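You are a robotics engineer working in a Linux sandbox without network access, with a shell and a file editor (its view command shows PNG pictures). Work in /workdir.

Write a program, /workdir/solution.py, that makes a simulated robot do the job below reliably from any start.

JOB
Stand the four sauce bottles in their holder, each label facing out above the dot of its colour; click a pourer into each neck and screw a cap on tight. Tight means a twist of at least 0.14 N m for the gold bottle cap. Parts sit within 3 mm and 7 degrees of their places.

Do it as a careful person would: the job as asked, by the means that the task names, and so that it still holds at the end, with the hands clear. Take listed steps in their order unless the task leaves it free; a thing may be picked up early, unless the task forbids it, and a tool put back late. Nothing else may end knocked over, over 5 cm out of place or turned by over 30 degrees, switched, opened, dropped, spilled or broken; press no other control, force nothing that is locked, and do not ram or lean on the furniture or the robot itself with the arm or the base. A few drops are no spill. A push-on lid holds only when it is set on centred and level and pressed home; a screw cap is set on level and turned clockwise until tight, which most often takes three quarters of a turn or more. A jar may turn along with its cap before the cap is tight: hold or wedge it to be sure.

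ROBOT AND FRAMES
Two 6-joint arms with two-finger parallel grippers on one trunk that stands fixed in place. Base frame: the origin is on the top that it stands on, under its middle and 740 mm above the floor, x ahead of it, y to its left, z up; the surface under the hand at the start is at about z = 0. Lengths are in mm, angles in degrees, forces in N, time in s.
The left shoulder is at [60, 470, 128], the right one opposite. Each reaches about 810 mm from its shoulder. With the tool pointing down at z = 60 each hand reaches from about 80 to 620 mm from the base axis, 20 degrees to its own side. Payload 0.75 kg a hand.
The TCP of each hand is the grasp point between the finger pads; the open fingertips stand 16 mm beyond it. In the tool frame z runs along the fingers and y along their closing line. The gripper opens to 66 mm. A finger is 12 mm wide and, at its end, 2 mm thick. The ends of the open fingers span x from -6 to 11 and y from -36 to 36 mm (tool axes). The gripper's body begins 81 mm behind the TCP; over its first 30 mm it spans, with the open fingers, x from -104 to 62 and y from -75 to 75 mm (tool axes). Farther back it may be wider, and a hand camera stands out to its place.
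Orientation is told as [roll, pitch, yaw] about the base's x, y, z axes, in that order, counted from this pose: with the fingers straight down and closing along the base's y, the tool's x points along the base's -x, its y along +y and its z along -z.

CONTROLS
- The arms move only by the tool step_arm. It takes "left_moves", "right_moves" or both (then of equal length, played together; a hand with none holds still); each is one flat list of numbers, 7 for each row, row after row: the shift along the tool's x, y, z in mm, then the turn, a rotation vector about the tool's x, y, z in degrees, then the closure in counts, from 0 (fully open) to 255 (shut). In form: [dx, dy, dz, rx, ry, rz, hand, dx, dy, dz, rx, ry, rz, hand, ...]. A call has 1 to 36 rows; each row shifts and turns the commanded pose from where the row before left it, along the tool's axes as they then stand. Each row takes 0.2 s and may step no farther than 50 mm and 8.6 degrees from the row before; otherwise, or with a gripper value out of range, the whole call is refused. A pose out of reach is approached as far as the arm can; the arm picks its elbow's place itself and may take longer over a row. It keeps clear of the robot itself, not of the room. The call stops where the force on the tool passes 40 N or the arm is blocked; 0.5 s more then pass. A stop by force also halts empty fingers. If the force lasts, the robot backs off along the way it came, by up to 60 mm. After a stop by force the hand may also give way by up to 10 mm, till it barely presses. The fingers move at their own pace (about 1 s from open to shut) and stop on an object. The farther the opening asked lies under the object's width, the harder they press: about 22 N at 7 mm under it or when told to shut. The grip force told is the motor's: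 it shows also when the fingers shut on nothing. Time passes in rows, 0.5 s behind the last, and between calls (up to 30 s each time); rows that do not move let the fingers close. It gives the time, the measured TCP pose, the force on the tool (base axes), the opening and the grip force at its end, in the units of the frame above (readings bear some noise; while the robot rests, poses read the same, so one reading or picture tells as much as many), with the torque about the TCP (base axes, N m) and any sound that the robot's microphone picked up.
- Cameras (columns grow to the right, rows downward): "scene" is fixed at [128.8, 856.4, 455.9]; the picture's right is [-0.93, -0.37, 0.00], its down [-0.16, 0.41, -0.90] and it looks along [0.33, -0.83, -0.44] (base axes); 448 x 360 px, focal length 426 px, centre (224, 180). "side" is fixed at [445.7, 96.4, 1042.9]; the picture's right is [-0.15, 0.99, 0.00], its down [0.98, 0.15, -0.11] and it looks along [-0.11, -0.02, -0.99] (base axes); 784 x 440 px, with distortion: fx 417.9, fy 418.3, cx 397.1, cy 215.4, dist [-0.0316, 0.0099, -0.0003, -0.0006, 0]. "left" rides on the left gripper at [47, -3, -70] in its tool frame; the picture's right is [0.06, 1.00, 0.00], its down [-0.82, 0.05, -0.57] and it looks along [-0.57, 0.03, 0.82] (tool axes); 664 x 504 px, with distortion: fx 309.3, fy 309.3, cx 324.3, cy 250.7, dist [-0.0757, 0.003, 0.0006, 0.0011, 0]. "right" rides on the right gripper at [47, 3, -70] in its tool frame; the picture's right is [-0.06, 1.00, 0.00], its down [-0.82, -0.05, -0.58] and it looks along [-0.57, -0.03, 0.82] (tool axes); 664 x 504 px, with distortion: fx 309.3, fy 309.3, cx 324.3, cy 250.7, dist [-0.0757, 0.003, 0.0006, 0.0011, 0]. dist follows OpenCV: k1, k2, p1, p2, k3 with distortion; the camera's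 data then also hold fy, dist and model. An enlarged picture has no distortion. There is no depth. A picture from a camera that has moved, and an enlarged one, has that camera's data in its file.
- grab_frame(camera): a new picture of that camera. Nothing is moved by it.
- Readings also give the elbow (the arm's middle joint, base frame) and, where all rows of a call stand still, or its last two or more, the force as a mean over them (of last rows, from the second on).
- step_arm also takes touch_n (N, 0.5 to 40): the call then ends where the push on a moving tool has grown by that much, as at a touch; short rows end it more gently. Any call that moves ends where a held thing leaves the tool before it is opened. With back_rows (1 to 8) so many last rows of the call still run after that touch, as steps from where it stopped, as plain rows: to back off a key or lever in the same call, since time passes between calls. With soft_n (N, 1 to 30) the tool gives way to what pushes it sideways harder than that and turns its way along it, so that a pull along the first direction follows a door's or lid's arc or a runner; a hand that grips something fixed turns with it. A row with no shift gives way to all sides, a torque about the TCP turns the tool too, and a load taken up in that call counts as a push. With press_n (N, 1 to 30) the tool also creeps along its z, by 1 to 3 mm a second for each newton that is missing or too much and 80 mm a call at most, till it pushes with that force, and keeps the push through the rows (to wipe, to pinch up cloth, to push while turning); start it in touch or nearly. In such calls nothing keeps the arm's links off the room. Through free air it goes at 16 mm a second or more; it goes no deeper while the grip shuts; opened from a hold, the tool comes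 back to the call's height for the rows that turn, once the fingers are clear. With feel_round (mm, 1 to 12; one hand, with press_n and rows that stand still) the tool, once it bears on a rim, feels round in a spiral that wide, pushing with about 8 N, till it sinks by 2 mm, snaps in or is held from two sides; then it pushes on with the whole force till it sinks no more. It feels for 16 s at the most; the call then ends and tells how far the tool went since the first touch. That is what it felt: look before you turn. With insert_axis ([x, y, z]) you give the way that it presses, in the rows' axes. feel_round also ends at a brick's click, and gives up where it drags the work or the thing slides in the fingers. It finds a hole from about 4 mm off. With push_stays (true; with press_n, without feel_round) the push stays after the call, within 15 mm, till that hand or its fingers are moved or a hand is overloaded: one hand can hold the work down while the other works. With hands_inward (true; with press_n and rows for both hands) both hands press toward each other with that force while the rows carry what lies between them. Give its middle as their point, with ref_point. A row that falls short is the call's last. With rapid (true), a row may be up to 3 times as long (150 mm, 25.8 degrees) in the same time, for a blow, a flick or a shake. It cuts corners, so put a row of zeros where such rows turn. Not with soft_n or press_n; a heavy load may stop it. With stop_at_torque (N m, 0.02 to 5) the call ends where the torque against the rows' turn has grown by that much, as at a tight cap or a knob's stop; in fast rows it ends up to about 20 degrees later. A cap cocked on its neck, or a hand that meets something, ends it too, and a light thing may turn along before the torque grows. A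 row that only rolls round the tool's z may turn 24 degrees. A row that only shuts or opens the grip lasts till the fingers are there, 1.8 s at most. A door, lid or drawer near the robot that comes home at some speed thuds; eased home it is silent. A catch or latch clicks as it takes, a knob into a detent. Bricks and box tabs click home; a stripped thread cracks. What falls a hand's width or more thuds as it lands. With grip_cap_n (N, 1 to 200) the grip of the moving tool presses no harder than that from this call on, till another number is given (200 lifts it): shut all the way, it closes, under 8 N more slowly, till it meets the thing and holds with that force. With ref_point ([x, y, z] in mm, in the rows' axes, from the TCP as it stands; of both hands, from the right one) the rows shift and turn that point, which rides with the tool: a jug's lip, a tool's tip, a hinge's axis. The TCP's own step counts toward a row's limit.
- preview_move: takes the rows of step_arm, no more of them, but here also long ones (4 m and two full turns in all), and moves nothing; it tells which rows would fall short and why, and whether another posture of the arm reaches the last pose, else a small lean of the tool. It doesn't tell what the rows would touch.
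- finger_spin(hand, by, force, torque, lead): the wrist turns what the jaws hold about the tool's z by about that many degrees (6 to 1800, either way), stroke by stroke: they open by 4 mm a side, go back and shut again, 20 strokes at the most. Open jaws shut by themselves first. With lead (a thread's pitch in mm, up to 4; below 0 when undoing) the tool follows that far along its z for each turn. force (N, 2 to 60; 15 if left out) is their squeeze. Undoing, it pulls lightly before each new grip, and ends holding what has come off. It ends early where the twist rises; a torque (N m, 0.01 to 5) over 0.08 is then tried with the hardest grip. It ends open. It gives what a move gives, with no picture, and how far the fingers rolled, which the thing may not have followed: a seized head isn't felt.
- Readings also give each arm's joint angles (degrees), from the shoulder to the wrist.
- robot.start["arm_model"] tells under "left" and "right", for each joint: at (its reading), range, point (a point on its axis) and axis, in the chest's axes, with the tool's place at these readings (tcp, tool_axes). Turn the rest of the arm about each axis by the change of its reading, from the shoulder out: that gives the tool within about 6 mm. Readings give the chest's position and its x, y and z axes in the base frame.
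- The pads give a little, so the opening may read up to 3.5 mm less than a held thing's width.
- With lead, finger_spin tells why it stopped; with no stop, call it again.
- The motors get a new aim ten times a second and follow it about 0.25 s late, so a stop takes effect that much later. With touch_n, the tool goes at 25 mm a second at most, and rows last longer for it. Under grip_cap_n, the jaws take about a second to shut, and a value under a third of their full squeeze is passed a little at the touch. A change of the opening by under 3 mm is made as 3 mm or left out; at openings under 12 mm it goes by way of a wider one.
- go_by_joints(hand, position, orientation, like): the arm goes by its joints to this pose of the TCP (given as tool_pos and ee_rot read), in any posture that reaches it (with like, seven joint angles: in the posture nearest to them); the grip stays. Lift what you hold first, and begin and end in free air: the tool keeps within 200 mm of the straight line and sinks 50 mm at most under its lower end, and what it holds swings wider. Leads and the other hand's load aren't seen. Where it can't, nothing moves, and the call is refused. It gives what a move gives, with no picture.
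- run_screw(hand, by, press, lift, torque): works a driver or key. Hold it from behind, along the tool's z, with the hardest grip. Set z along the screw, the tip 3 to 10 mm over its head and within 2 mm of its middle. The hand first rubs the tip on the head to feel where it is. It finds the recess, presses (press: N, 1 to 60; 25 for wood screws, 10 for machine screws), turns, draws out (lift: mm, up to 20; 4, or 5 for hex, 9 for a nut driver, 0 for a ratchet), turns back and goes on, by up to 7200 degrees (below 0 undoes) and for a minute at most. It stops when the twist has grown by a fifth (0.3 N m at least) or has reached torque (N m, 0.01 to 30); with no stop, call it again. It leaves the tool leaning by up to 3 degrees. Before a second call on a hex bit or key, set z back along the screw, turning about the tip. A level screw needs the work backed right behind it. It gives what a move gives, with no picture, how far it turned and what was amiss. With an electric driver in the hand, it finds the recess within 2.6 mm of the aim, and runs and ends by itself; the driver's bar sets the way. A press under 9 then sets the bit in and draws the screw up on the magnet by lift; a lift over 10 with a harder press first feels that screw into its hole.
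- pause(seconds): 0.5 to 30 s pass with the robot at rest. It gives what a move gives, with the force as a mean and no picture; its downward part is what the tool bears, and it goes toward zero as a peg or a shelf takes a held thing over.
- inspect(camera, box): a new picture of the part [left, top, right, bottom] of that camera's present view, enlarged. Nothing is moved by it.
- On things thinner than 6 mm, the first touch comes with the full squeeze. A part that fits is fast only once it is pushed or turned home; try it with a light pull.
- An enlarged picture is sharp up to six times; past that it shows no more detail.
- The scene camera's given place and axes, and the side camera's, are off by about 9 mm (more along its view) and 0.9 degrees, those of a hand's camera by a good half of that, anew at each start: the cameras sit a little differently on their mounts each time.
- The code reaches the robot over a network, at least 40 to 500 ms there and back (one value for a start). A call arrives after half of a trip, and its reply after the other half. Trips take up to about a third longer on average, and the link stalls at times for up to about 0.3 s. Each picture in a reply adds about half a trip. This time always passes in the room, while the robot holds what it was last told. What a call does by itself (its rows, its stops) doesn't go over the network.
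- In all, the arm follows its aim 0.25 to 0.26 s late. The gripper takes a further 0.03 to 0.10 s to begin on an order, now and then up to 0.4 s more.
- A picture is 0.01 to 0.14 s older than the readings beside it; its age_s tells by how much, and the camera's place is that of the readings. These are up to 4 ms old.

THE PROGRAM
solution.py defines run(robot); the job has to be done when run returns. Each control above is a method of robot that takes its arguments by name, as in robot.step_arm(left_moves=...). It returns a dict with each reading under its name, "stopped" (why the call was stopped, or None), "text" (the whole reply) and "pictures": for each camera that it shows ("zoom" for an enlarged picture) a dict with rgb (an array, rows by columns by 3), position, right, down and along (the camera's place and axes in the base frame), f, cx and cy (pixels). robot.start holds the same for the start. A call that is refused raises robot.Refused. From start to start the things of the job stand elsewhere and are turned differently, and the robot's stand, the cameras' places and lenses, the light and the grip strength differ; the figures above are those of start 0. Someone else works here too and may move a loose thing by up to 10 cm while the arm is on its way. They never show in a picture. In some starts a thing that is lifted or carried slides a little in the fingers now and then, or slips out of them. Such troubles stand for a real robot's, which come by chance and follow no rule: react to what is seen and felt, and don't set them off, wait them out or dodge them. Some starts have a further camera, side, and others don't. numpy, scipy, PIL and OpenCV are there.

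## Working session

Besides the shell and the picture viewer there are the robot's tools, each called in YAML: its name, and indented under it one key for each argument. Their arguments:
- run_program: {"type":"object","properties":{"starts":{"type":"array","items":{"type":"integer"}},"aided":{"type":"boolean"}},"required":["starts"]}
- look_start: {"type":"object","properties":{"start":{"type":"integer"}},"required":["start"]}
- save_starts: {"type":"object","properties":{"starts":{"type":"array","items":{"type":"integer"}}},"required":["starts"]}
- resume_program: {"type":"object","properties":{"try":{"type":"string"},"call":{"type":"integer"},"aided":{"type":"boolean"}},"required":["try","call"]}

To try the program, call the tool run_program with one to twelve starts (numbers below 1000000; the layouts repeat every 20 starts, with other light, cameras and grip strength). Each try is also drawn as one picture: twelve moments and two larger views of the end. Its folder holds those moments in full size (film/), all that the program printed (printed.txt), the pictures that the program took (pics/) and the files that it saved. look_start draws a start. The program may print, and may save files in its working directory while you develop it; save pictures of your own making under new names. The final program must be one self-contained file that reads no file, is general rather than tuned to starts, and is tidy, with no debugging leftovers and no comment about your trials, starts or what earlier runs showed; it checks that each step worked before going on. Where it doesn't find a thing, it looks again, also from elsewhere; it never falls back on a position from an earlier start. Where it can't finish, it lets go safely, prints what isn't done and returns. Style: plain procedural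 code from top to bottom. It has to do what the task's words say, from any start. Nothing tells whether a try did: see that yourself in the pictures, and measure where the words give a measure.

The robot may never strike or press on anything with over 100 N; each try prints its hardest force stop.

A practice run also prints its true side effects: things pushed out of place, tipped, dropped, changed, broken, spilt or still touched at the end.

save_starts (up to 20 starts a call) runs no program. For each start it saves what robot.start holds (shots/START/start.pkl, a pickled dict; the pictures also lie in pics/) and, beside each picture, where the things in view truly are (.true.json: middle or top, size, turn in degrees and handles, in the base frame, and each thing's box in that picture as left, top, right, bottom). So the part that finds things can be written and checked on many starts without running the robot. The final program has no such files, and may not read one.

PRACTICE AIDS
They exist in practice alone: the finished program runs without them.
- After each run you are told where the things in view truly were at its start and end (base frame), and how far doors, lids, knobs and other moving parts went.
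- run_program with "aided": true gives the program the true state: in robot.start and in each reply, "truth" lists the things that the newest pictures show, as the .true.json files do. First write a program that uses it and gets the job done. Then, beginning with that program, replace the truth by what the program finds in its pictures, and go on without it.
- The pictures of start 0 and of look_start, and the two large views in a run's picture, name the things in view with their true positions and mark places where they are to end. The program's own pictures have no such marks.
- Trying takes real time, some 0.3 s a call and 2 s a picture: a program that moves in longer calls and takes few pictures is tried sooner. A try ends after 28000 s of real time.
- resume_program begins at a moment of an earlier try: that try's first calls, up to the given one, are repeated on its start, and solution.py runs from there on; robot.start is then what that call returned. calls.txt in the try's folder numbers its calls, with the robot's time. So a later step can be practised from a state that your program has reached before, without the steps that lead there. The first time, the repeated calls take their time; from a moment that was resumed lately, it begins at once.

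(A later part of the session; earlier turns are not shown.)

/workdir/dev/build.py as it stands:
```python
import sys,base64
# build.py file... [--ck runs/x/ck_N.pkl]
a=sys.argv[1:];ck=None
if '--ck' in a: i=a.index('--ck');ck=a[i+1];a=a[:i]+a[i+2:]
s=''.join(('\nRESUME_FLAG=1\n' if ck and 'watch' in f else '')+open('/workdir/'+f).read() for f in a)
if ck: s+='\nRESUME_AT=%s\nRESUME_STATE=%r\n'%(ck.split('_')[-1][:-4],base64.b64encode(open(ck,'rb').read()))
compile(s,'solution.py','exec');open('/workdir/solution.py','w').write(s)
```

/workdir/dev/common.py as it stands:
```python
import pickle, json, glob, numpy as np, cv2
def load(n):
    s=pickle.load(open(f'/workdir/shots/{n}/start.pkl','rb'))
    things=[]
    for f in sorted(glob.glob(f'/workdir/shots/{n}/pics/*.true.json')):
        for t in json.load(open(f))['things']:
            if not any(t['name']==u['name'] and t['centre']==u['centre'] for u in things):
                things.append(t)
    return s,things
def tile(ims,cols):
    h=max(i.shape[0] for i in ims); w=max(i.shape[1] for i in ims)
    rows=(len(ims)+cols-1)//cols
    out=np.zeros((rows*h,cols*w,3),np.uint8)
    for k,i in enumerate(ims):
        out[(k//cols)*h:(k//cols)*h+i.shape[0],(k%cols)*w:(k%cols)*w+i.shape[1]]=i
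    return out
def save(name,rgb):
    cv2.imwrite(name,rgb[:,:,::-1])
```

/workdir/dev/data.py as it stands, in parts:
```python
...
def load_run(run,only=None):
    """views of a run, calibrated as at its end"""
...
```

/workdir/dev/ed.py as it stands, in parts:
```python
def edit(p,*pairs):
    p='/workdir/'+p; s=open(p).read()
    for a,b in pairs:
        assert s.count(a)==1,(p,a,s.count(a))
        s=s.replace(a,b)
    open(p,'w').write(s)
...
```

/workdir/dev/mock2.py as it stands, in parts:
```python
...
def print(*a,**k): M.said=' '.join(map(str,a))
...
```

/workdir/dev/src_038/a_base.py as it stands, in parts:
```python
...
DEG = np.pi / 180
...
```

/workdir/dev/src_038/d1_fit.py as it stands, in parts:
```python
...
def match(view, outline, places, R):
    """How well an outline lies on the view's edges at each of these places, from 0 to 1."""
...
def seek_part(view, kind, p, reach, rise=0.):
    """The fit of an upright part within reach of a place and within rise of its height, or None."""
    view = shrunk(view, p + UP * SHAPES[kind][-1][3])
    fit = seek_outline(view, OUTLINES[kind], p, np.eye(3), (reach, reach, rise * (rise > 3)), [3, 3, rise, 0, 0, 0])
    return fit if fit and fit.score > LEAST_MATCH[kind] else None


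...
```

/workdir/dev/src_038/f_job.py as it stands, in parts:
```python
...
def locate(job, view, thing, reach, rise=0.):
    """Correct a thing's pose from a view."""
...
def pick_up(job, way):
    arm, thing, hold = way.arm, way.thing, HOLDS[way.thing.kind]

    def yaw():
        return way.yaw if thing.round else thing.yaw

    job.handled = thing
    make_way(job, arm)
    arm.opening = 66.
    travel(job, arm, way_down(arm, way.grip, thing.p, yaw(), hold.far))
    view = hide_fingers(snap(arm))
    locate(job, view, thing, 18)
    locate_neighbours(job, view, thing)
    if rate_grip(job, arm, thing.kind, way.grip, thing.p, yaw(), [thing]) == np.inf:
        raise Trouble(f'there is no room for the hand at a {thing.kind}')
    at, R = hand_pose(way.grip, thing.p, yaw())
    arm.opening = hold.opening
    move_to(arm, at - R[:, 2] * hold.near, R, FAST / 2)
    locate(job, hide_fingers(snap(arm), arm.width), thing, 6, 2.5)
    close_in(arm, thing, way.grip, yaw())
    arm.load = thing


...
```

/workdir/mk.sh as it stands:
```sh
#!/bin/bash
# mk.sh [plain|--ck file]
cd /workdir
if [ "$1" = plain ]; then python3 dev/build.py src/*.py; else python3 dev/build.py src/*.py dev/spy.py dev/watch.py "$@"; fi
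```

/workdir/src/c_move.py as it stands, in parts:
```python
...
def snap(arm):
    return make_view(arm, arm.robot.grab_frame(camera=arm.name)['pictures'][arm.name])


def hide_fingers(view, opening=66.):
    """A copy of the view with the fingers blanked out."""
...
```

View /workdir/view/a.png

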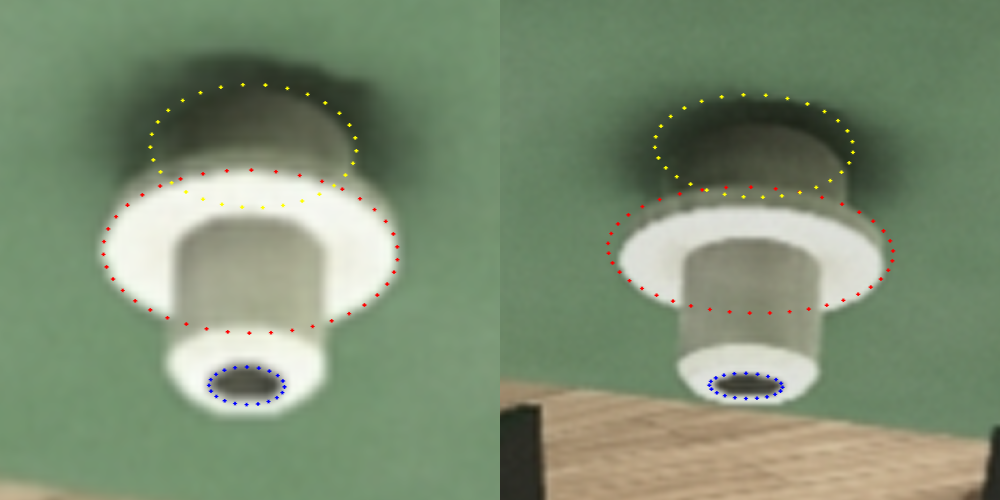

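```bash
cd /workdir && python3 - <<'E'
exec(open('/workdir/dev/ed.py').read())
edit('src/f_job.py',("""    locate(job, hide_fingers(snap(arm), arm.width), thing, 6, 2.5)
""","""    slant = 1 - R[2, 2] ** 2
    locate(job, hide_fingers(snap(arm), arm.width), thing, 6 + 12 * slant, 2.5 + 6 * slant)
"""))
E
cat > /tmp/v.py <<'E'
exec(open('/workdir/dev/data.py').read())
import re
# near looks of leaning picks: old fit against new fit
for f in sorted(glob.glob('/workdir/runs/0[34]*/say.txt')):
    L=open(f).read().split('\n'); todo={}
    for i,l in enumerate(L):
        m=re.match(r'\d+ PICK (pourer|cap|bottle) (left|right) .* lean (-?\d+)',l)
        if m and abs(int(m[3]))>=21 and 'locate' in L[i+1] and 'locate' in L[i+2]:
            todo[int(L[i+2].split()[0])]=(m[1],int(m[3]),np.array(re.search(r'\[(.*?)\]',L[i+1])[1].split(),float))
    if not todo: continue
    try: job,views=load_run(f.split('/')[-2],only=list(todo))
    except Exception as e: continue
    for v in views[:2]:
        kind,lean,p=todo[v.n]; v=hide_fingers(v,v.width); s=np.sin(lean*DEG)**2
        a,b=seek_part(v,kind,p,6,2.5),seek_part(v,kind,p,6+12*s,2.5+6*s)
        if a and b: print(f.split('/')[-2],kind,lean,'z %.1f'%a.p[2],(b.p-a.p).round(1),a.count,b.count)
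E
timeout 400 python3 /tmp/v.py | tail -40
```

```text
031_start135 pourer 21 z -2.6 [0.  0.  0.1] 48 49
031_start135 cap 21 z -1.7 [-0. -0. -0.] 40 42
031_start155 cap 21 z -1.4 [ 0. -0. -0.] 42 41
031_start157 cap 21 z 0.5 [ 0.  -0.1  0.1] 37 41
031_start160 bottle 42 z 1.4 [-0.2  0.1  0.1] 77 77
031_start164 pourer 21 z 0.4 [ 0.1 -0.1 -0.1] 39 39
031_start164 pourer 21 z -0.6 [ 0. -0. -0.] 56 56
031_start178 pourer 21 z -3.1 [ 0.  -0.  -0.1] 56 56
033_start212 cap 21 z -0.1 [ 0.  0. -0.] 35 35
033_start215 cap 21 z -1.2 [0.  0.1 0.1] 40 39
033_start216 pourer 21 z -0.8 [0. 0. 0.] 46 46
033_start217 cap 21 z 1.2 [-0.   0.   0.1] 36 36
033_start218 pourer 21 z -2.8 [-0.  0. -0.] 56 56
033_start224 pourer 21 z -0.0 [-0.   0.   0.1] 47 47
033_start224 pourer 21 z -0.3 [ 0.   0.  -0.1] 56 56
034_start223 pourer 21 z 0.4 [-0. -0. -0.] 56 56
034_start228 pourer 35 z -1.5 [-0.   0.  -0.1] 56 56
034_start230 cap 28 z -1.2 [ 0.  -0.  -0.1] 36 35
034_start237 cap 21 z 0.8 [-0. -0. -0.] 32 32
035_start220 bottle 42 z 1.8 [-0.3  0.1  0.1] 66 66
035_start244 pourer 21 z -0.9 [-0.  0.  0.] 49 49
035_start244 pourer 21 z -0.7 [-0.   0.   0.1] 48 48
035_start250 cap 21 z 1.5 [ 0.9  1.3 -1.1] 39 43
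035_start251 pourer 28 z -0.6 [ 0.2 -0.1 -0.2] 47 48
038_start252 cap 21 z -0.3 [-0. -0.  0.] 35 35
038_start253 pourer 28 z 0.4 [-0.  0. -0.] 56 56
038_start255 cap 21 z -1.9 [ 0.  -0.1 -0.1] 46 46
038_start256 pourer 21 z 0.1 [0.  0.1 0.1] 45 45
038_start257 cap 21 z -0.1 [ 0. -0.  0.] 37 37
038_start260 bottle 42 z 2.4 [-4.5  1.8  1.2] 44 64
040_start258 pourer 49 z -0.5 [-10.   -3.4  -3.7] 29 50
040_start258 pourer 49 z -0.5 [-9.8 -3.4 -3.7] 27 50
```

```bash
cd /workdir && ./mk.sh --ck runs/038_start258/ck_257.pkl && printf "\nMOST_ROUNDS = 2\nSTEPS.pop('cap')\n" >> solution.py; tail -1 runs/040_start258/say.txt
```

```text
1029 real 3138.59 cpu 176.38
```

resume_program:
  try: "runs/038_start258"
  call: 257
  aided: true

```text
start 258: the program ran to its end; ended at 744 s after 103 calls; force stops 0; side effects: none; picture: runs/041_start258/film.png
truly, at the start (base frame, mm): oak bottle holder middle [361.0, 199.0, 16.0], turned -84.0 degrees; chocolate sauce bottle middle [353.0, -279.0, 52.0], turned -123.0 degrees; raspberry sauce bottle middle [480.0, 151.0, 52.0], turned -83.0 degrees; lemon sauce bottle middle [481.0, -273.0, 52.0], turned -114.0 degrees; blueberry sauce bottle middle [470.0, 338.0, 52.0], turned 28.0 degrees; white pourer middle [259.0, 166.0, 12.0], turned -166.0 degrees; white pourer middle [85.0, 181.0, 12.0], turned -41.0 degrees; white pourer middle [273.0, 393.0, 12.0], turned 122.0 degrees; white pourer middle [448.0, 252.0, 12.0], turned 46.0 degrees; gold bottle cap middle [411.0, -35.0, 16.0], turned -55.0 degrees; gold bottle cap middle [406.0, -122.0, 16.0], turned 146.0 degrees; gold bottle cap middle [468.0, 63.0, 16.0], turned 38.0 degrees; gold bottle cap middle [173.0, 19.0, 16.0], turned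 -35.0 degrees; bottling leaflet middle [656.0, 21.0, 133.0], turned -90.0 degrees
truly, at the end (base frame, mm): oak bottle holder middle [361.0, 199.0, 16.0], turned -84.0 degrees; chocolate sauce bottle middle [350.0, 310.0, 62.0], turned -85.0 degrees; raspberry sauce bottle middle [357.0, 236.0, 62.0], turned -85.0 degrees; lemon sauce bottle middle [365.0, 162.0, 62.0], turned -84.0 degrees; blueberry sauce bottle middle [372.0, 89.0, 62.0], turned -84.0 degrees; white pourer middle [357.0, 236.0, 117.0], turned 93.0 degrees; white pourer middle [372.0, 89.0, 117.0], turned -176.0 degrees; white pourer middle [350.0, 310.0, 117.0], turned -80.0 degrees; white pourer middle [365.0, 162.0, 117.0], turned -167.0 degrees; gold bottle cap middle [411.0, -35.0, 16.0], turned -55.0 degrees; gold bottle cap middle [406.0, -122.0, 16.0], turned 146.0 degrees; gold bottle cap middle [468.0, 63.0, 16.0], turned 38.0 degrees; gold bottle cap middle [173.0, 19.0, 16.0], turned -35.0 degrees
Done: four bottles stand in the holder, with pourers clicked in and caps tight.
troubles: ['a pourer is not where it was']
```

```bash
cd /workdir && grep -h -B7 -A2 "the force on" runs/038_start260/say.txt | cut -c1-250 | head -24; echo; grep -h -B6 -A3 "the force on" runs/038_start262/say.txt | cut -c1-290 | head -24; echo; grep -c "'feel_round': 4" runs/03[1-8]*/say.txt | grep -v ":0"; grep -l "arm was stopped" runs/03*/say.txt
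```

```text
67   locate bottle [409.75 333.14   1.35] 0.98 err [-2.7  1.4  1.3] tilt 0 dyaw -0
68   trim [ 0.34 -0.1   0.51] 0
69   closed 42.50 32.70
72   in hand [ 1.29 -0.56 63.82] lean 1.0 0.97 w 42.50 at [233.01 241.73 145.53] err [-3.5  1.   0.5] tilt 1 dyaw 0
72   locate holder [276.59 167.49  -1.31] [90 0.27] err [ 0.1 -1.2 -1.3] tilt 0 dyaw 0
76   in hand [ 0.99 -0.54 63.83] lean 0.3 0.99 w 42.50 at [239.44 165.24  43.11] err [-2.   0.5  0.1] tilt 1 dyaw 0
78   trim [-0.43 -0.22  1.11] 2
79   step {} roll 114 foot [240.52 164.07  26.99] tq 0.02 w 42.50 stops so far: 1, the hardest at 49 N | stopped in row 6 (left hand): the force on the tool passed its limit at 49 N (the readings are from after the stop); the commanded pose is now th
79 TROUBLE the left arm was stopped: stopped in row 6 (left hand): the force on the tool passed its limit at 49 N (the readings are from after the stop); the commanded pose is now the measured one 0.99 [100 0.96]
79 == done [0 0 0 0] clock 154.20
79 SET DOWN [420. 335.   0.]

369   closed 11.90 33.00
372   in hand [ 2.57  0.04 29.87] lean 0.4 0.97 w 11.90 at [315.32  75.04 155.55] err [ 1.8  2.5 -0.4] tilt 1
372   locate bottle [328.52  55.     7.9 ] 0.93 err [ 2.   2.5 -2.1] tilt 0 dyaw 2
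375   in hand [ 2.25  0.13 30.29] lean 0.2 0.80 w 11.90 at [328.15  55.85 114.94] err [ 1.7  2.3 -1.1] tilt 1
377   trim [-0.07  0.55 -0.39] 2
378   step {'press_n': 20, 'feel_round': 3} roll -162 foot [334.62  48.34 108.12] tq 0.00 w 11.90 the left tool went since the first touch: [2.5, -1.5, -4.5]
379   step {'press_n': 28, 'feel_round': 3} roll -161 foot [335.35  48.44 107.18] tq -0.01 w 11.90 the left tool went since the first touch: [1.1, -0.5, -0.9] | stops so far: 1, the hardest at 43 N | stopped in row 10 (left hand): the force on the tool passed its limit at 43 N (the reading
379   let go at [335.35  48.44 107.18] [-2.60 3.00 2.00]
382   locate pourer [335.39  46.48 106.4 ] 0.84 err [1.9 3.  0.4] tilt 6
383   trim [ 0.09 -0.16 -0.44] 0

runs/031_start135/say.txt:1
runs/031_start155/say.txt:2
runs/031_start160/say.txt:1
runs/031_start171/say.txt:1
runs/031_start173/say.txt:1
runs/033_start212/say.txt:1
runs/033_start215/say.txt:2
runs/033_start216/say.txt:1
runs/034_start228/say.txt:1
runs/035_start248/say.txt:1
runs/038_start257/say.txt:1
runs/031_start163/say.txt
runs/031_start166/say.txt
runs/031_start173/say.txt
runs/033_start207/say.txt
runs/033_start215/say.txt
runs/033_start217/say.txt
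runs/034_start225/say.txt
runs/035_start248/say.txt
runs/038_start260/say.txt
```

```bash
cd /workdir && for f in $(grep -l "arm was stopped" runs/03*/say.txt); do echo $f | cut -c6-17; grep -h -B3 "TROUBLE.*arm was stopped" $f | grep -v TROUBLE | sed -E 's/\| stopped.*//' | cut -c1-130; done; echo; grep -h -B2 "'feel_round': 4" runs/03[3-8]*/say.txt | cut -c1-150
```

```text
031_start163
101   trim [-0.58 -0.99 -0.33] 0
102   closed 42.60 31.30
103   step {} roll -32 foot [447.69 296.37  84.47] tq 0.00 w 0.00 stopped in row 6 (left hand): the held thing left the tool; the 
031_start166
88   trim [-0.3  -0.64 -0.81] 0
89   closed 42.70 29.40
90   step {} roll -25 foot [ 258.88 -306.53  105.82] tq -0.01 w 0.00 stopped in row 7 (right hand): the held thing left the tool; 
--
134   trim [-0.14 -0.65  0.67] 0
135   closed 42.70 29.70
136   step {} roll -27 foot [ 247.65 -296.93  106.61] tq -0.02 w 0.00 stopped in row 7 (right hand): the held thing left the tool;
031_start173
109   trim [-0.06 -0.12  0.99] 0
110   closed 42.50 25.50
111   step {} roll 32 foot [429.84 399.21 153.35] tq 0.04 w 0.00 heard: thud 
--
177   closed 42.90 24.20
177 SET DOWN [435. 410.   0.]
178   step {} roll 133 foot [461.22 440.   130.82] tq -0.19 w 0.00 stopped in row 7 (left hand): the held thing left the tool; the
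--
392   trim [ 0.4   0.94 -0.72] 0
393   closed 42.50 25.60
394   step {} roll -12 foot [434.11 409.5  114.61] tq 0.02 w 0.00 stopped in row 8 (left hand): the held thing left the tool; the 
033_start207
100   in hand [ 2.7  -0.11 67.09] lean 0.2 0.82 w 42.50 at [ 251.48 -140.54   43.39] err [-0.7  1.5  0.4] tilt 0 dyaw -1
105   trim [-0.31 -0.32  1.95] 5
106   step {} roll -120 foot [ 252.69 -142.67   15.89] tq -0.01 w 42.70 stops so far: 1, the hardest at 44 N 
--
202   trim [ 0.49 -0.32  2.44] 2
203   closed 42.50 32.40
204   step {} roll -50 foot [225.6  -20.48 109.95] tq 0.01 w 0.00 stops so far: 1, the hardest at 44 N 
033_start215
154   trim [-0.32 -0.29  2.5 ] 0
155   closed 42.50 32.20
156   step {} roll 33 foot [225.37 -26.22 136.97] tq 0.00 w 0.00 stopped in row 9 (left hand): the held thing left the tool; the c
033_start217
151   closed 42.30 33.00
151 SET DOWN [225. -25.   0.]
152   step {} roll -23 foot [ 387.69 -150.38  129.77] tq 0.03 w 0.00 stopped in row 9 (right hand): the held thing left the tool; 
034_start225
90   trim [-0.79  0.44 -0.99] 0
91   closed 42.70 30.40
92   step {} roll -23 foot [425.03  39.82  69.78] tq -0.03 w 0.00 stopped in row 8 (left hand): the held thing left the tool; the 
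035_start248
66   trim [-0.58  0.41  1.18] 1
67   closed 42.50 32.70
68   step {} roll 30 foot [ 413.95 -309.51   79.09] tq -0.02 w 0.00 stopped in row 6 (right hand): the held thing left the tool; t
038_start260
76   in hand [ 0.99 -0.54 63.83] lean 0.3 0.99 w 42.50 at [239.44 165.24  43.11] err [-2.   0.5  0.1] tilt 1 dyaw 0
78   trim [-0.43 -0.22  1.11] 2
79   step {} roll 114 foot [240.52 164.07  26.99] tq 0.02 w 42.50 stops so far: 1, the hardest at 49 N 

157   trim [-0.41  0.75  1.1 ] 0
159   in hand [ 3.31  0.25 65.59] lean 1.2 0.90 w 42.60 at [363.67 -37.93  29.03] err [1.1 1.6 1. ] tilt 0 dyaw 0
160   step {'press_n': 12, 'feel_round': 4} roll 145 foot [362.17 -39.6   10.71] tq -0.01 w 42.60 the right tool went since the first touch: [-3.2, -1
--
122   trim [-1.74 -1.18  1.59] 5
124   in hand [ 2.41  0.22 64.42] lean 1.1 0.89 w 42.70 at [383.96 -42.16  29.26] err [ 0.3 -0.9  1.3] tilt 1 dyaw -0
125   step {'press_n': 12, 'feel_round': 4} roll 134 foot [382.88 -43.24  11.28] tq 0.03 w 42.70 the right tool went since the first touch: [-2.6, -1.
--
345   trim [ 0.35 -0.58 -0.31] 0
347   in hand [ 4.66 -0.09 63.74] lean 1.1 0.84 w 42.50 at [ 395.02 -116.67   28.7 ] err [ 0.4 -1.4  0.7] tilt 1 dyaw 1
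348   step {'press_n': 12, 'feel_round': 4} roll 129 foot [ 393.54 -117.56   10.95] tq 0.03 w 42.50 the right tool went since the first touch: [-2.6, 
--
155   trim [0.86 0.37 4.79] 2
157   in hand [ 2.34  0.03 66.1 ] lean 1.2 0.89 w 42.60 at [380.34 -62.45  27.67] err [0.9 0.2 0.7] tilt 1 dyaw 0
158   step {'press_n': 12, 'feel_round': 4} roll 86 foot [380.14 -62.68  10.  ] tq -0.01 w 42.60 the right tool went since the first touch: [0.0, 0.3,
--
119   trim [-0.37  0.03  2.89] 1
121   in hand [ 4.17 -0.01 65.85] lean 0.8 0.95 w 42.60 at [376.09 -42.77  28.67] err [0.3 0.6 0.7] tilt 0 dyaw 0
122   step {'press_n': 12, 'feel_round': 4} roll 145 foot [375.61 -43.86  10.82] tq 0.00 w 42.60 the right tool went since the first touch: [-1.2, -1.
--
166   trim [-1.24 -3.35 -0.12] 5
168   in hand [ 3.66  0.39 67.02] lean 2.0 0.98 w 42.60 at [380.08 -40.35  30.38] err [2.1 2.1 0.4] tilt 1 dyaw 0
169   step {'press_n': 12, 'feel_round': 4} roll 146 foot [378.37 -41.31  10.62] tq 0.06 w 42.60 the right tool went since the first touch: [-2.5, -1.
--
227   trim [ 0.43  0.86 -0.95] 5
229   in hand [ 3.53 -0.2  67.13] lean 1.1 0.78 w 42.60 at [375.86 -38.52  28.93] err [-0.   0.1  0.9] tilt 1 dyaw 0
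230   step {'press_n': 12, 'feel_round': 4} roll 102 foot [374.55 -37.84  11.18] tq 0.01 w 42.60 the right tool went since the first touch: [-3.4, -1.
```

```bash
cd /workdir && grep -l crack runs/0[2-4]*/say.txt | head -3; ./mk.sh && rm -rf dev/src_042 && cp -r src dev/src_042 && (nohup python3 dev/mock2.py 'range(260,320)' > /tmp/m1.txt 2>&1 &)
```

```text
(no output)
```

run_program:
  starts: [280,281,282,283,289,291,293,294,295,296,297,298]
  aided: true

```text
start 280: the program ran to its end; ended at 1098 s after 500 calls; force stops 0; side effects: none; picture: runs/042_start280/film.png
truly, at the start (base frame, mm): oak bottle holder middle [279.0, 167.0, 16.0], turned 5.0 degrees; chocolate sauce bottle middle [382.0, 40.0, 52.0], turned -35.0 degrees; raspberry sauce bottle middle [415.0, 331.0, 52.0], turned 150.0 degrees; lemon sauce bottle middle [423.0, -207.0, 52.0], turned -32.0 degrees; blueberry sauce bottle middle [668.0, 256.0, 52.0], turned -114.0 degrees; white pourer middle [203.0, 404.0, 12.0], turned -167.0 degrees; white pourer middle [549.0, 384.0, 12.0], turned 173.0 degrees; white pourer middle [486.0, 223.0, 12.0], turned 14.0 degrees; white pourer middle [332.0, 301.0, 12.0], turned -139.0 degrees; gold bottle cap middle [474.0, 54.0, 16.0], turned 38.0 degrees; gold bottle cap middle [381.0, -50.0, 16.0], turned 118.0 degrees; gold bottle cap middle [279.0, -246.0, 16.0], turned -43.0 degrees; gold bottle cap middle [311.0, -62.0, 16.0], turned -65.0 degrees; bottling leaflet middle [650.0, -5.0, 133.0], turned -93.0 degrees
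truly, at the end (base frame, mm): oak bottle holder middle [279.0, 167.0, 16.0], turned 5.0 degrees; chocolate sauce bottle middle [169.0, 157.0, 62.0], turned 3.0 degrees; raspberry sauce bottle middle [242.0, 164.0, 62.0], turned 3.0 degrees; lemon sauce bottle middle [316.0, 170.0, 62.0], turned 3.0 degrees; blueberry sauce bottle middle [390.0, 177.0, 62.0], turned 4.0 degrees; white pourer middle [242.0, 164.0, 117.0], turned -39.0 degrees; white pourer middle [316.0, 170.0, 117.0], turned -62.0 degrees; white pourer middle [390.0, 177.0, 117.0], turned 147.0 degrees; white pourer middle [169.0, 157.0, 117.0], turned -23.0 degrees; gold bottle cap middle [169.0, 157.0, 116.0], turned -139.0 degrees; gold bottle cap middle [316.0, 170.0, 116.0], turned -89.0 degrees; gold bottle cap middle [390.0, 177.0, 116.0], turned 178.0 degrees; gold bottle cap middle [242.0, 164.0, 116.0], turned -102.0 degrees
Done: four bottles stand in the holder, with pourers clicked in and caps tight.
troubles: ['there is no room for the hand at a cap']

start 281: the program ran to its end; ended at 1306 s after 600 calls; force stops 0; side effects: none; picture: runs/042_start281/film.png
truly, at the start (base frame, mm): oak bottle holder middle [424.0, 87.0, 16.0], turned 119.0 degrees; chocolate sauce bottle middle [202.0, 48.0, 52.0], turned -87.0 degrees; raspberry sauce bottle middle [300.0, 453.0, 52.0], turned 93.0 degrees; lemon sauce bottle middle [390.0, -310.0, 52.0], turned 21.0 degrees; blueberry sauce bottle middle [419.0, 349.0, 52.0], turned 111.0 degrees; white pourer middle [285.0, 70.0, 12.0], turned -4.0 degrees; white pourer middle [199.0, 103.0, 12.0], turned -73.0 degrees; white pourer middle [176.0, 161.0, 12.0], turned -136.0 degrees; white pourer middle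 [272.0, 391.0, 12.0], turned -173.0 degrees; gold bottle cap middle [191.0, -130.0, 16.0], turned -29.0 degrees; gold bottle cap middle [337.0, -133.0, 16.0], turned 164.0 degrees; gold bottle cap middle [430.0, -167.0, 16.0], turned 126.0 degrees; gold bottle cap middle [186.0, -234.0, 16.0], turned -17.0 degrees; bottling leaflet middle [645.0, 121.0, 133.0], turned -90.0 degrees
truly, at the end (base frame, mm): oak bottle holder middle [403.0, 76.0, 16.0], turned 112.0 degrees; chocolate sauce bottle middle [444.0, -27.0, 62.0], turned 110.0 degrees; raspberry sauce bottle middle [417.0, 42.0, 62.0], turned 110.0 degrees; lemon sauce bottle middle [389.0, 111.0, 62.0], turned 112.0 degrees; blueberry sauce bottle middle [363.0, 180.0, 62.0], turned 110.0 degrees; white pourer middle [444.0, -27.0, 117.0], turned 89.0 degrees; white pourer middle [363.0, 180.0, 117.0], turned 131.0 degrees; white pourer middle [389.0, 111.0, 117.0], turned 63.0 degrees; white pourer middle [417.0, 42.0, 117.0], turned -23.0 degrees; gold bottle cap middle [417.0, 42.0, 116.0], turned 178.0 degrees; gold bottle cap middle [389.0, 111.0, 116.0], turned -42.0 degrees; gold bottle cap middle [363.0, 180.0, 116.0], turned -54.0 degrees; gold bottle cap middle [444.0, -27.0, 116.0], turned 150.0 degrees
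Done: four bottles stand in the holder, with pourers clicked in and caps tight.
troubles: ['a cap does not go over its pourer']

start 282: the program ran to its end; ended at 1267 s after 599 calls; force stops 0; side effects: none; picture: runs/042_start282/film.png
truly, at the start (base frame, mm): oak bottle holder middle [171.0, 112.0, 16.0], turned -1.0 degrees; chocolate sauce bottle middle [187.0, -353.0, 52.0], turned -65.0 degrees; raspberry sauce bottle middle [510.0, 341.0, 52.0], turned -9.0 degrees; lemon sauce bottle middle [547.0, -321.0, 52.0], turned 50.0 degrees; blueberry sauce bottle middle [463.0, 201.0, 52.0], turned 132.0 degrees; white pourer middle [457.0, 4.0, 12.0], turned -152.0 degrees; white pourer middle [220.0, 237.0, 12.0], turned -147.0 degrees; white pourer middle [322.0, -93.0, 12.0], turned -121.0 degrees; white pourer middle [383.0, 307.0, 12.0], turned 101.0 degrees; gold bottle cap middle [289.0, -4.0, 16.0], turned 139.0 degrees; gold bottle cap middle [301.0, -266.0, 16.0], turned 0.0 degrees; gold bottle cap middle [373.0, -32.0, 16.0], turned 26.0 degrees; gold bottle cap middle [164.0, -44.0, 16.0], turned -152.0 degrees; bottling leaflet middle [608.0, -38.0, 133.0], turned -91.0 degrees
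truly, at the end (base frame, mm): oak bottle holder middle [182.0, 119.0, 16.0], turned -12.0 degrees; chocolate sauce bottle middle [74.0, 143.0, 62.0], turned -12.0 degrees; raspberry sauce bottle middle [146.0, 127.0, 62.0], turned -13.0 degrees; lemon sauce bottle middle [219.0, 112.0, 62.0], turned -12.0 degrees; blueberry sauce bottle middle [291.0, 96.0, 62.0], turned -13.0 degrees; white pourer middle [219.0, 112.0, 117.0], turned -51.0 degrees; white pourer middle [146.0, 127.0, 117.0], turned 113.0 degrees; white pourer middle [291.0, 96.0, 117.0], turned -123.0 degrees; white pourer middle [74.0, 143.0, 117.0], turned -105.0 degrees; gold bottle cap middle [74.0, 143.0, 116.0], turned -114.0 degrees; gold bottle cap middle [291.0, 96.0, 116.0], turned 177.0 degrees; gold bottle cap middle [219.0, 112.0, 116.0], turned -143.0 degrees; gold bottle cap middle [146.0, 127.0, 116.0], turned 4.0 degrees
Done: four bottles stand in the holder, with pourers clicked in and caps tight.
troubles: []

start 283: the program ran to its end; ended at 1204 s after 523 calls; force stops 0; side effects: none; picture: runs/042_start283/film.png
truly, at the start (base frame, mm): oak bottle holder middle [266.0, -60.0, 16.0], turned 91.0 degrees; chocolate sauce bottle middle [409.0, -2.0, 52.0], turned -138.0 degrees; raspberry sauce bottle middle [379.0, 154.0, 52.0], turned 72.0 degrees; lemon sauce bottle middle [411.0, -266.0, 52.0], turned -98.0 degrees; blueberry sauce bottle middle [439.0, 297.0, 52.0], turned 12.0 degrees; white pourer middle [287.0, 300.0, 12.0], turned -70.0 degrees; white pourer middle [157.0, 85.0, 12.0], turned -51.0 degrees; white pourer middle [542.0, 238.0, 12.0], turned 168.0 degrees; white pourer middle [397.0, 68.0, 12.0], turned -7.0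 degrees; gold bottle cap middle [475.0, -351.0, 16.0], turned 147.0 degrees; gold bottle cap middle [313.0, -276.0, 16.0], turned -110.0 degrees; gold bottle cap middle [391.0, -110.0, 16.0], turned -74.0 degrees; gold bottle cap middle [386.0, -366.0, 16.0], turned -39.0 degrees; bottling leaflet middle [603.0, -21.0, 133.0], turned -90.0 degrees
truly, at the end (base frame, mm): oak bottle holder middle [266.0, -60.0, 16.0], turned 91.0 degrees; chocolate sauce bottle middle [267.0, -171.0, 62.0], turned 89.0 degrees; raspberry sauce bottle middle [266.0, -97.0, 62.0], turned 88.0 degrees; lemon sauce bottle middle [265.0, -23.0, 62.0], turned 89.0 degrees; blueberry sauce bottle middle [265.0, 51.0, 62.0], turned 89.0 degrees; white pourer middle [265.0, 51.0, 117.0], turned 58.0 degrees; white pourer middle [267.0, -171.0, 117.0], turned 142.0 degrees; white pourer middle [265.0, -23.0, 117.0], turned -48.0 degrees; white pourer middle [266.0, -97.0, 117.0], turned 168.0 degrees; gold bottle cap middle [265.0, -23.0, 116.0], turned -10.0 degrees; gold bottle cap middle [266.0, -97.0, 116.0], turned 28.0 degrees; gold bottle cap middle [265.0, 51.0, 116.0], turned -80.0 degrees; gold bottle cap middle [267.0, -171.0, 116.0], turned 155.0 degrees
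Done: four bottles stand in the holder, with pourers clicked in and caps tight.
troubles: []

start 289: the program ran to its end; ended at 1387 s after 535 calls; force stops 0; side effects: none; picture: runs/042_start289/film.png
truly, at the start (base frame, mm): oak bottle holder middle [363.0, 93.0, 16.0], turned -178.0 degrees; chocolate sauce bottle middle [464.0, -81.0, 52.0], turned -111.0 degrees; raspberry sauce bottle middle [307.0, 230.0, 52.0], turned -2.0 degrees; lemon sauce bottle middle [327.0, -41.0, 52.0], turned -138.0 degrees; blueberry sauce bottle middle [578.0, 362.0, 52.0], turned 180.0 degrees; white pourer middle [439.0, 320.0, 12.0], turned 43.0 degrees; white pourer middle [247.0, 365.0, 12.0], turned 27.0 degrees; white pourer middle [459.0, 188.0, 12.0], turned -54.0 degrees; white pourer middle [473.0, 384.0, 12.0], turned -5.0 degrees; gold bottle cap middle [448.0, -278.0, 16.0], turned -41.0 degrees; gold bottle cap middle [497.0, -150.0, 16.0], turned 88.0 degrees; gold bottle cap middle [321.0, -271.0, 16.0], turned -73.0 degrees; gold bottle cap middle [356.0, -122.0, 16.0], turned 46.0 degrees; bottling leaflet middle [652.0, 70.0, 133.0], turned -91.0 degrees
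truly, at the end (base frame, mm): oak bottle holder middle [348.0, 108.0, 16.0], turned -169.0 degrees; chocolate sauce bottle middle [458.0, 129.0, 62.0], turned -171.0 degrees; raspberry sauce bottle middle [385.0, 115.0, 62.0], turned -172.0 degrees; lemon sauce bottle middle [312.0, 101.0, 62.0], turned -172.0 degrees; blueberry sauce bottle middle [239.0, 87.0, 62.0], turned -172.0 degrees; white pourer middle [458.0, 129.0, 117.0], turned 175.0 degrees; white pourer middle [239.0, 87.0, 117.0], turned 115.0 degrees; gold bottle cap middle [239.0, 87.0, 116.0], turned -141.0 degrees; gold bottle cap middle [385.0, 115.0, 116.0], turned -23.0 degrees; gold bottle cap middle [312.0, 101.0, 116.0], turned -179.0 degrees; gold bottle cap middle [458.0, 129.0, 116.0], turned -43.0 degrees
Done: four bottles stand in the holder, with pourers clicked in and caps tight.
troubles: []

start 291: the program ran to its end; ended at 1278 s after 543 calls; force stops 0; side effects: none; picture: runs/042_start291/film.png
truly, at the start (base frame, mm): oak bottle holder middle [294.0, -69.0, 16.0], turned 170.0 degrees; chocolate sauce bottle middle [335.0, -446.0, 52.0], turned 150.0 degrees; raspberry sauce bottle middle [388.0, 160.0, 52.0], turned 156.0 degrees; lemon sauce bottle middle [440.0, -225.0, 52.0], turned -128.0 degrees; blueberry sauce bottle middle [402.0, 248.0, 52.0], turned 32.0 degrees; white pourer middle [450.0, 183.0, 12.0], turned -87.0 degrees; white pourer middle [612.0, 250.0, 12.0], turned 4.0 degrees; white pourer middle [162.0, 341.0, 12.0], turned 73.0 degrees; white pourer middle [284.0, 159.0, 12.0], turned 148.0 degrees; gold bottle cap middle [144.0, -248.0, 16.0], turned -26.0 degrees; gold bottle cap middle [267.0, -299.0, 16.0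], turned 154.0 degrees; gold bottle cap middle [326.0, -167.0, 16.0], turned 171.0 degrees; gold bottle cap middle [248.0, -235.0, 16.0], turned 23.0 degrees; bottling leaflet middle [594.0, -49.0, 133.0], turned -86.0 degrees
truly, at the end (base frame, mm): oak bottle holder middle [293.0, -70.0, 16.0], turned 170.0 degrees; chocolate sauce bottle middle [403.0, -89.0, 62.0], turned 168.0 degrees; raspberry sauce bottle middle [330.0, -77.0, 62.0], turned 167.0 degrees; lemon sauce bottle middle [257.0, -64.0, 62.0], turned 168.0 degrees; blueberry sauce bottle middle [184.0, -50.0, 62.0], turned 169.0 degrees; white pourer middle [330.0, -77.0, 117.0], turned 159.0 degrees; white pourer middle [184.0, -50.0, 117.0], turned 71.0 degrees; white pourer middle [257.0, -64.0, 117.0], turned -33.0 degrees; white pourer middle [403.0, -89.0, 117.0], turned 23.0 degrees; gold bottle cap middle [403.0, -89.0, 116.0], turned 106.0 degrees; gold bottle cap middle [330.0, -77.0, 116.0], turned -67.0 degrees; gold bottle cap middle [184.0, -50.0, 116.0], turned 90.0 degrees; gold bottle cap middle [257.0, -64.0, 116.0], turned -157.0 degrees
Done: four bottles stand in the holder, with pourers clicked in and caps tight.
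troubles: []

start 293: the program ran to its end; ended at 1165 s after 538 calls; force stops 0; side effects: none; picture: runs/042_start293/film.png
truly, at the start (base frame, mm): oak bottle holder middle [273.0, 7.0, 16.0], turned 19.0 degrees; chocolate sauce bottle middle [542.0, -233.0, 52.0], turned 23.0 degrees; raspberry sauce bottle middle [425.0, 401.0, 52.0], turned 46.0 degrees; lemon sauce bottle middle [302.0, -130.0, 52.0], turned -92.0 degrees; blueberry sauce bottle middle [337.0, 219.0, 52.0], turned 27.0 degrees; white pourer middle [471.0, 204.0, 12.0], turned -178.0 degrees; white pourer middle [359.0, 340.0, 12.0], turned 67.0 degrees; white pourer middle [185.0, 404.0, 12.0], turned -9.0 degrees; white pourer middle [496.0, 480.0, 12.0], turned 79.0 degrees; gold bottle cap middle [455.0, -294.0, 16.0], turned 48.0 degrees; gold bottle cap middle [305.0, -213.0, 16.0], turned -49.0 degrees; gold bottle cap middle [389.0, -275.0, 16.0], turned 130.0 degrees; gold bottle cap middle [493.0, -161.0, 16.0], turned 11.0 degrees; bottling leaflet middle [618.0, 153.0, 133.0], turned -90.0 degrees
truly, at the end (base frame, mm): oak bottle holder middle [288.0, 8.0, 16.0], turned 31.0 degrees; chocolate sauce bottle middle [192.0, -49.0, 62.0], turned 29.0 degrees; raspberry sauce bottle middle [256.0, -11.0, 62.0], turned 28.0 degrees; lemon sauce bottle middle [319.0, 27.0, 62.0], turned 29.0 degrees; blueberry sauce bottle middle [383.0, 66.0, 62.0], turned 29.0 degrees; white pourer middle [192.0, -49.0, 117.0], turned -67.0 degrees; white pourer middle [256.0, -11.0, 117.0], turned -171.0 degrees; white pourer middle [383.0, 66.0, 117.0], turned 123.0 degrees; white pourer middle [319.0, 27.0, 117.0], turned 174.0 degrees; gold bottle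 cap middle [383.0, 66.0, 116.0], turned 123.0 degrees; gold bottle cap middle [192.0, -49.0, 116.0], turned 119.0 degrees; gold bottle cap middle [256.0, -11.0, 116.0], turned -41.0 degrees; gold bottle cap middle [319.0, 27.0, 116.0], turned -11.0 degrees
Done: four bottles stand in the holder, with pourers clicked in and caps tight.
troubles: []

start 294: the program ran to its end; ended at 1270 s after 519 calls; force stops 0; side effects: none; picture: runs/042_start294/film.png
truly, at the start (base frame, mm): oak bottle holder middle [230.0, 187.0, 16.0], turned 3.0 degrees; chocolate sauce bottle middle [298.0, 35.0, 52.0], turned 6.0 degrees; raspberry sauce bottle middle [150.0, 320.0, 52.0], turned -72.0 degrees; lemon sauce bottle middle [365.0, -39.0, 52.0], turned -35.0 degrees; blueberry sauce bottle middle [483.0, 417.0, 52.0], turned 152.0 degrees; white pourer middle [311.0, 398.0, 12.0], turned 176.0 degrees; white pourer middle [410.0, 418.0, 12.0], turned 81.0 degrees; white pourer middle [236.0, 315.0, 12.0], turned -72.0 degrees; white pourer middle [362.0, 399.0, 12.0], turned 81.0 degrees; gold bottle cap middle [206.0, -69.0, 16.0], turned -66.0 degrees; gold bottle cap middle [178.0, -269.0, 16.0], turned 8.0 degrees; gold bottle cap middle [381.0, -133.0, 16.0], turned 125.0 degrees; gold bottle cap middle [316.0, -333.0, 16.0], turned 0.0 degrees; bottling leaflet middle [555.0, 67.0, 133.0], turned -89.0 degrees
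truly, at the end (base frame, mm): oak bottle holder middle [266.0, 202.0, 16.0], turned -9.0 degrees; chocolate sauce bottle middle [157.0, 219.0, 62.0], turned -11.0 degrees; raspberry sauce bottle middle [230.0, 208.0, 62.0], turned -11.0 degrees; lemon sauce bottle middle [303.0, 196.0, 62.0], turned -10.0 degrees; blueberry sauce bottle middle [376.0, 185.0, 62.0], turned -10.0 degrees; white pourer middle [157.0, 219.0, 117.0], turned -80.0 degrees; white pourer middle [376.0, 185.0, 117.0], turned -142.0 degrees; white pourer middle [230.0, 208.0, 117.0], turned -17.0 degrees; white pourer middle [303.0, 196.0, 117.0], turned -173.0 degrees; gold bottle cap middle [157.0, 219.0, 116.0], turned 99.0 degrees; gold bottle cap middle [303.0, 196.0, 116.0], turned -150.0 degrees; gold bottle cap middle [230.0, 208.0, 116.0], turned -62.0 degrees; gold bottle cap middle [376.0, 185.0, 116.0], turned -124.0 degrees
Done: four bottles stand in the holder, with pourers clicked in and caps tight.
troubles: []

start 295: the program ran to its end; ended at 1338 s after 615 calls; force stops 0; side effects: none; picture: runs/042_start295/film.png
truly, at the start (base frame, mm): oak bottle holder middle [427.0, -33.0, 16.0], turned -87.0 degrees; chocolate sauce bottle middle [181.0, -164.0, 52.0], turned 91.0 degrees; raspberry sauce bottle middle [353.0, 313.0, 52.0], turned -74.0 degrees; lemon sauce bottle middle [220.0, 0.0, 52.0], turned 51.0 degrees; blueberry sauce bottle middle [282.0, 170.0, 52.0], turned 42.0 degrees; white pourer middle [590.0, 399.0, 12.0], turned -83.0 degrees; white pourer middle [455.0, 275.0, 12.0], turned 167.0 degrees; white pourer middle [296.0, 63.0, 12.0], turned 115.0 degrees; white pourer middle [540.0, 278.0, 12.0], turned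 90.0 degrees; gold bottle cap middle [507.0, -4.0, 16.0], turned 97.0 degrees; gold bottle cap middle [517.0, -314.0, 16.0], turned 10.0 degrees; gold bottle cap middle [280.0, -323.0, 16.0], turned -119.0 degrees; gold bottle cap middle [335.0, -188.0, 16.0], turned 166.0 degrees; bottling leaflet middle [645.0, 12.0, 133.0], turned -91.0 degrees
truly, at the end (base frame, mm): oak bottle holder middle [408.0, -18.0, 16.0], turned -83.0 degrees; chocolate sauce bottle middle [392.0, 93.0, 62.0], turned -83.0 degrees; raspberry sauce bottle middle [402.0, 19.0, 62.0], turned -83.0 degrees; lemon sauce bottle middle [412.0, -55.0, 62.0], turned -83.0 degrees; blueberry sauce bottle middle [422.0, -127.0, 62.0], turned -84.0 degrees; white pourer middle [402.0, 19.0, 117.0], turned 27.0 degrees; white pourer middle [392.0, 93.0, 117.0], turned -53.0 degrees; white pourer middle [412.0, -55.0, 117.0], turned 173.0 degrees; white pourer middle [422.0, -127.0, 117.0], turned -172.0 degrees; gold bottle cap middle [392.0, 93.0, 116.0], turned -2.0 degrees; gold bottle cap middle [422.0, -127.0, 116.0], turned -162.0 degrees; gold bottle cap middle [412.0, -55.0, 116.0], turned 63.0 degrees; gold bottle cap middle [402.0, 19.0, 116.0], turned -132.0 degrees
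Done: four bottles stand in the holder, with pourers clicked in and caps tight.
troubles: ['a pourer cannot be centred over its bottle']

start 296: the program ran to its end; ended at 1237 s after 553 calls; force stops 0; side effects: none; picture: runs/042_start296/film.png
truly, at the start (base frame, mm): oak bottle holder middle [222.0, -17.0, 16.0], turned -4.0 degrees; chocolate sauce bottle middle [441.0, -401.0, 52.0], turned -54.0 degrees; raspberry sauce bottle middle [259.0, 97.0, 52.0], turned -77.0 degrees; lemon sauce bottle middle [168.0, -303.0, 52.0], turned 66.0 degrees; blueberry sauce bottle middle [97.0, 257.0, 52.0], turned 26.0 degrees; white pourer middle [228.0, 170.0, 12.0], turned -41.0 degrees; white pourer middle [375.0, 254.0, 12.0], turned 107.0 degrees; white pourer middle [300.0, 249.0, 12.0], turned 162.0 degrees; white pourer middle [132.0, 126.0, 12.0], turned -75.0 degrees; gold bottle cap middle [316.0, -295.0, 16.0], turned -141.0 degrees; gold bottle cap middle [211.0, -207.0, 16.0], turned 93.0 degrees; gold bottle cap middle [353.0, -382.0, 16.0], turned 31.0 degrees; gold bottle cap middle [126.0, -171.0, 16.0], turned -134.0 degrees; bottling leaflet middle [537.0, -8.0, 133.0], turned -88.0 degrees
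truly, at the end (base frame, mm): oak bottle holder middle [239.0, -6.0, 16.0], turned -14.0 degrees; chocolate sauce bottle middle [132.0, 23.0, 62.0], turned -14.0 degrees; raspberry sauce bottle middle [204.0, 4.0, 62.0], turned -16.0 degrees; lemon sauce bottle middle [275.0, -16.0, 62.0], turned -15.0 degrees; blueberry sauce bottle middle [347.0, -34.0, 62.0], turned -17.0 degrees; white pourer middle [347.0, -34.0, 117.0], turned -113.0 degrees; white pourer middle [204.0, 4.0, 117.0], turned -82.0 degrees; white pourer middle [132.0, 23.0, 117.0], turned -45.0 degrees; white pourer middle [275.0, -16.0, 117.0], turned -15.0 degrees; gold bottle cap middle [275.0, -16.0, 116.0], turned 69.0 degrees; gold bottle cap middle [347.0, -34.0, 116.0], turned -97.0 degrees; gold bottle cap middle [204.0, 4.0, 116.0], turned -98.0 degrees; gold bottle cap middle [132.0, 23.0, 116.0], turned -26.0 degrees
Done: four bottles stand in the holder, with pourers clicked in and caps tight.
troubles: []

start 297: the program ran to its end; ended at 1362 s after 594 calls; force stops 0; side effects: none; picture: runs/042_start297/film.png
truly, at the start (base frame, mm): oak bottle holder middle [389.0, 32.0, 16.0], turned 146.0 degrees; chocolate sauce bottle middle [576.0, -173.0, 52.0], turned -112.0 degrees; raspberry sauce bottle middle [438.0, 367.0, 52.0], turned -59.0 degrees; lemon sauce bottle middle [383.0, -149.0, 52.0], turned -20.0 degrees; blueberry sauce bottle middle [525.0, 420.0, 52.0], turned 109.0 degrees; white pourer middle [212.0, 368.0, 12.0], turned -2.0 degrees; white pourer middle [250.0, 187.0, 12.0], turned 69.0 degrees; white pourer middle [438.0, 188.0, 12.0], turned 11.0 degrees; white pourer middle [266.0, 314.0, 12.0], turned -148.0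 degrees; gold bottle cap middle [481.0, -132.0, 16.0], turned -155.0 degrees; gold bottle cap middle [523.0, -263.0, 16.0], turned -70.0 degrees; gold bottle cap middle [469.0, -206.0, 16.0], turned -98.0 degrees; gold bottle cap middle [161.0, -70.0, 16.0], turned -161.0 degrees; bottling leaflet middle [658.0, 118.0, 133.0], turned -91.0 degrees
truly, at the end (base frame, mm): oak bottle holder middle [371.0, 17.0, 16.0], turned 138.0 degrees; chocolate sauce bottle middle [454.0, -57.0, 62.0], turned 137.0 degrees; raspberry sauce bottle middle [399.0, -8.0, 62.0], turned 136.0 degrees; lemon sauce bottle middle [343.0, 41.0, 62.0], turned 139.0 degrees; blueberry sauce bottle middle [288.0, 89.0, 62.0], turned 138.0 degrees; white pourer middle [343.0, 41.0, 117.0], turned 130.0 degrees; white pourer middle [454.0, -57.0, 117.0], turned -43.0 degrees; white pourer middle [288.0, 89.0, 117.0], turned -8.0 degrees; gold bottle cap middle [288.0, 89.0, 116.0], turned 34.0 degrees; gold bottle cap middle [399.0, -8.0, 116.0], turned 113.0 degrees; gold bottle cap middle [454.0, -57.0, 116.0], turned 64.0 degrees; gold bottle cap middle [343.0, 41.0, 116.0], turned -29.0 degrees
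Done: four bottles stand in the holder, with pourers clicked in and caps tight.
troubles: []

start 298: the program ran to its end; ended at 1365 s after 581 calls; force stops 0; side effects: none; picture: runs/042_start298/film.png
truly, at the start (base frame, mm): oak bottle holder middle [361.0, 199.0, 16.0], turned -84.0 degrees; chocolate sauce bottle middle [353.0, -279.0, 52.0], turned -123.0 degrees; raspberry sauce bottle middle [480.0, 151.0, 52.0], turned -83.0 degrees; lemon sauce bottle middle [481.0, -273.0, 52.0], turned -114.0 degrees; blueberry sauce bottle middle [470.0, 339.0, 52.0], turned 28.0 degrees; white pourer middle [259.0, 166.0, 12.0], turned -166.0 degrees; white pourer middle [85.0, 181.0, 12.0], turned -41.0 degrees; white pourer middle [272.0, 393.0, 12.0], turned 123.0 degrees; white pourer middle [448.0, 252.0, 12.0], turned 46.0 degrees; gold bottle cap middle [411.0, -34.0, 16.0], turned -55.0 degrees; gold bottle cap middle [406.0, -122.0, 16.0], turned 146.0 degrees; gold bottle cap middle [468.0, 63.0, 16.0], turned 38.0 degrees; gold bottle cap middle [173.0, 19.0, 16.0], turned -35.0 degrees; bottling leaflet middle [656.0, 22.0, 133.0], turned -90.0 degrees
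truly, at the end (base frame, mm): oak bottle holder middle [361.0, 199.0, 16.0], turned -84.0 degrees; chocolate sauce bottle middle [350.0, 309.0, 62.0], turned -86.0 degrees; raspberry sauce bottle middle [357.0, 236.0, 62.0], turned -86.0 degrees; lemon sauce bottle middle [365.0, 162.0, 62.0], turned -86.0 degrees; blueberry sauce bottle middle [371.0, 89.0, 62.0], turned -86.0 degrees; white pourer middle [357.0, 236.0, 117.0], turned 92.0 degrees; white pourer middle [371.0, 89.0, 117.0], turned 93.0 degrees; white pourer middle [350.0, 309.0, 117.0], turned -105.0 degrees; white pourer middle [365.0, 162.0, 117.0], turned -170.0 degrees; gold bottle cap middle [365.0, 162.0, 116.0], turned 166.0 degrees; gold bottle cap middle [371.0, 89.0, 116.0], turned -14.0 degrees; gold bottle cap middle [350.0, 309.0, 116.0], turned -145.0 degrees; gold bottle cap middle [357.0, 236.0, 116.0], turned 121.0 degrees
Done: four bottles stand in the holder, with pourers clicked in and caps tight.
troubles: ['the left arm was stopped: stopped in row 7 (left hand): the held thing left the tool; the commanded pose is now the measured one']
```

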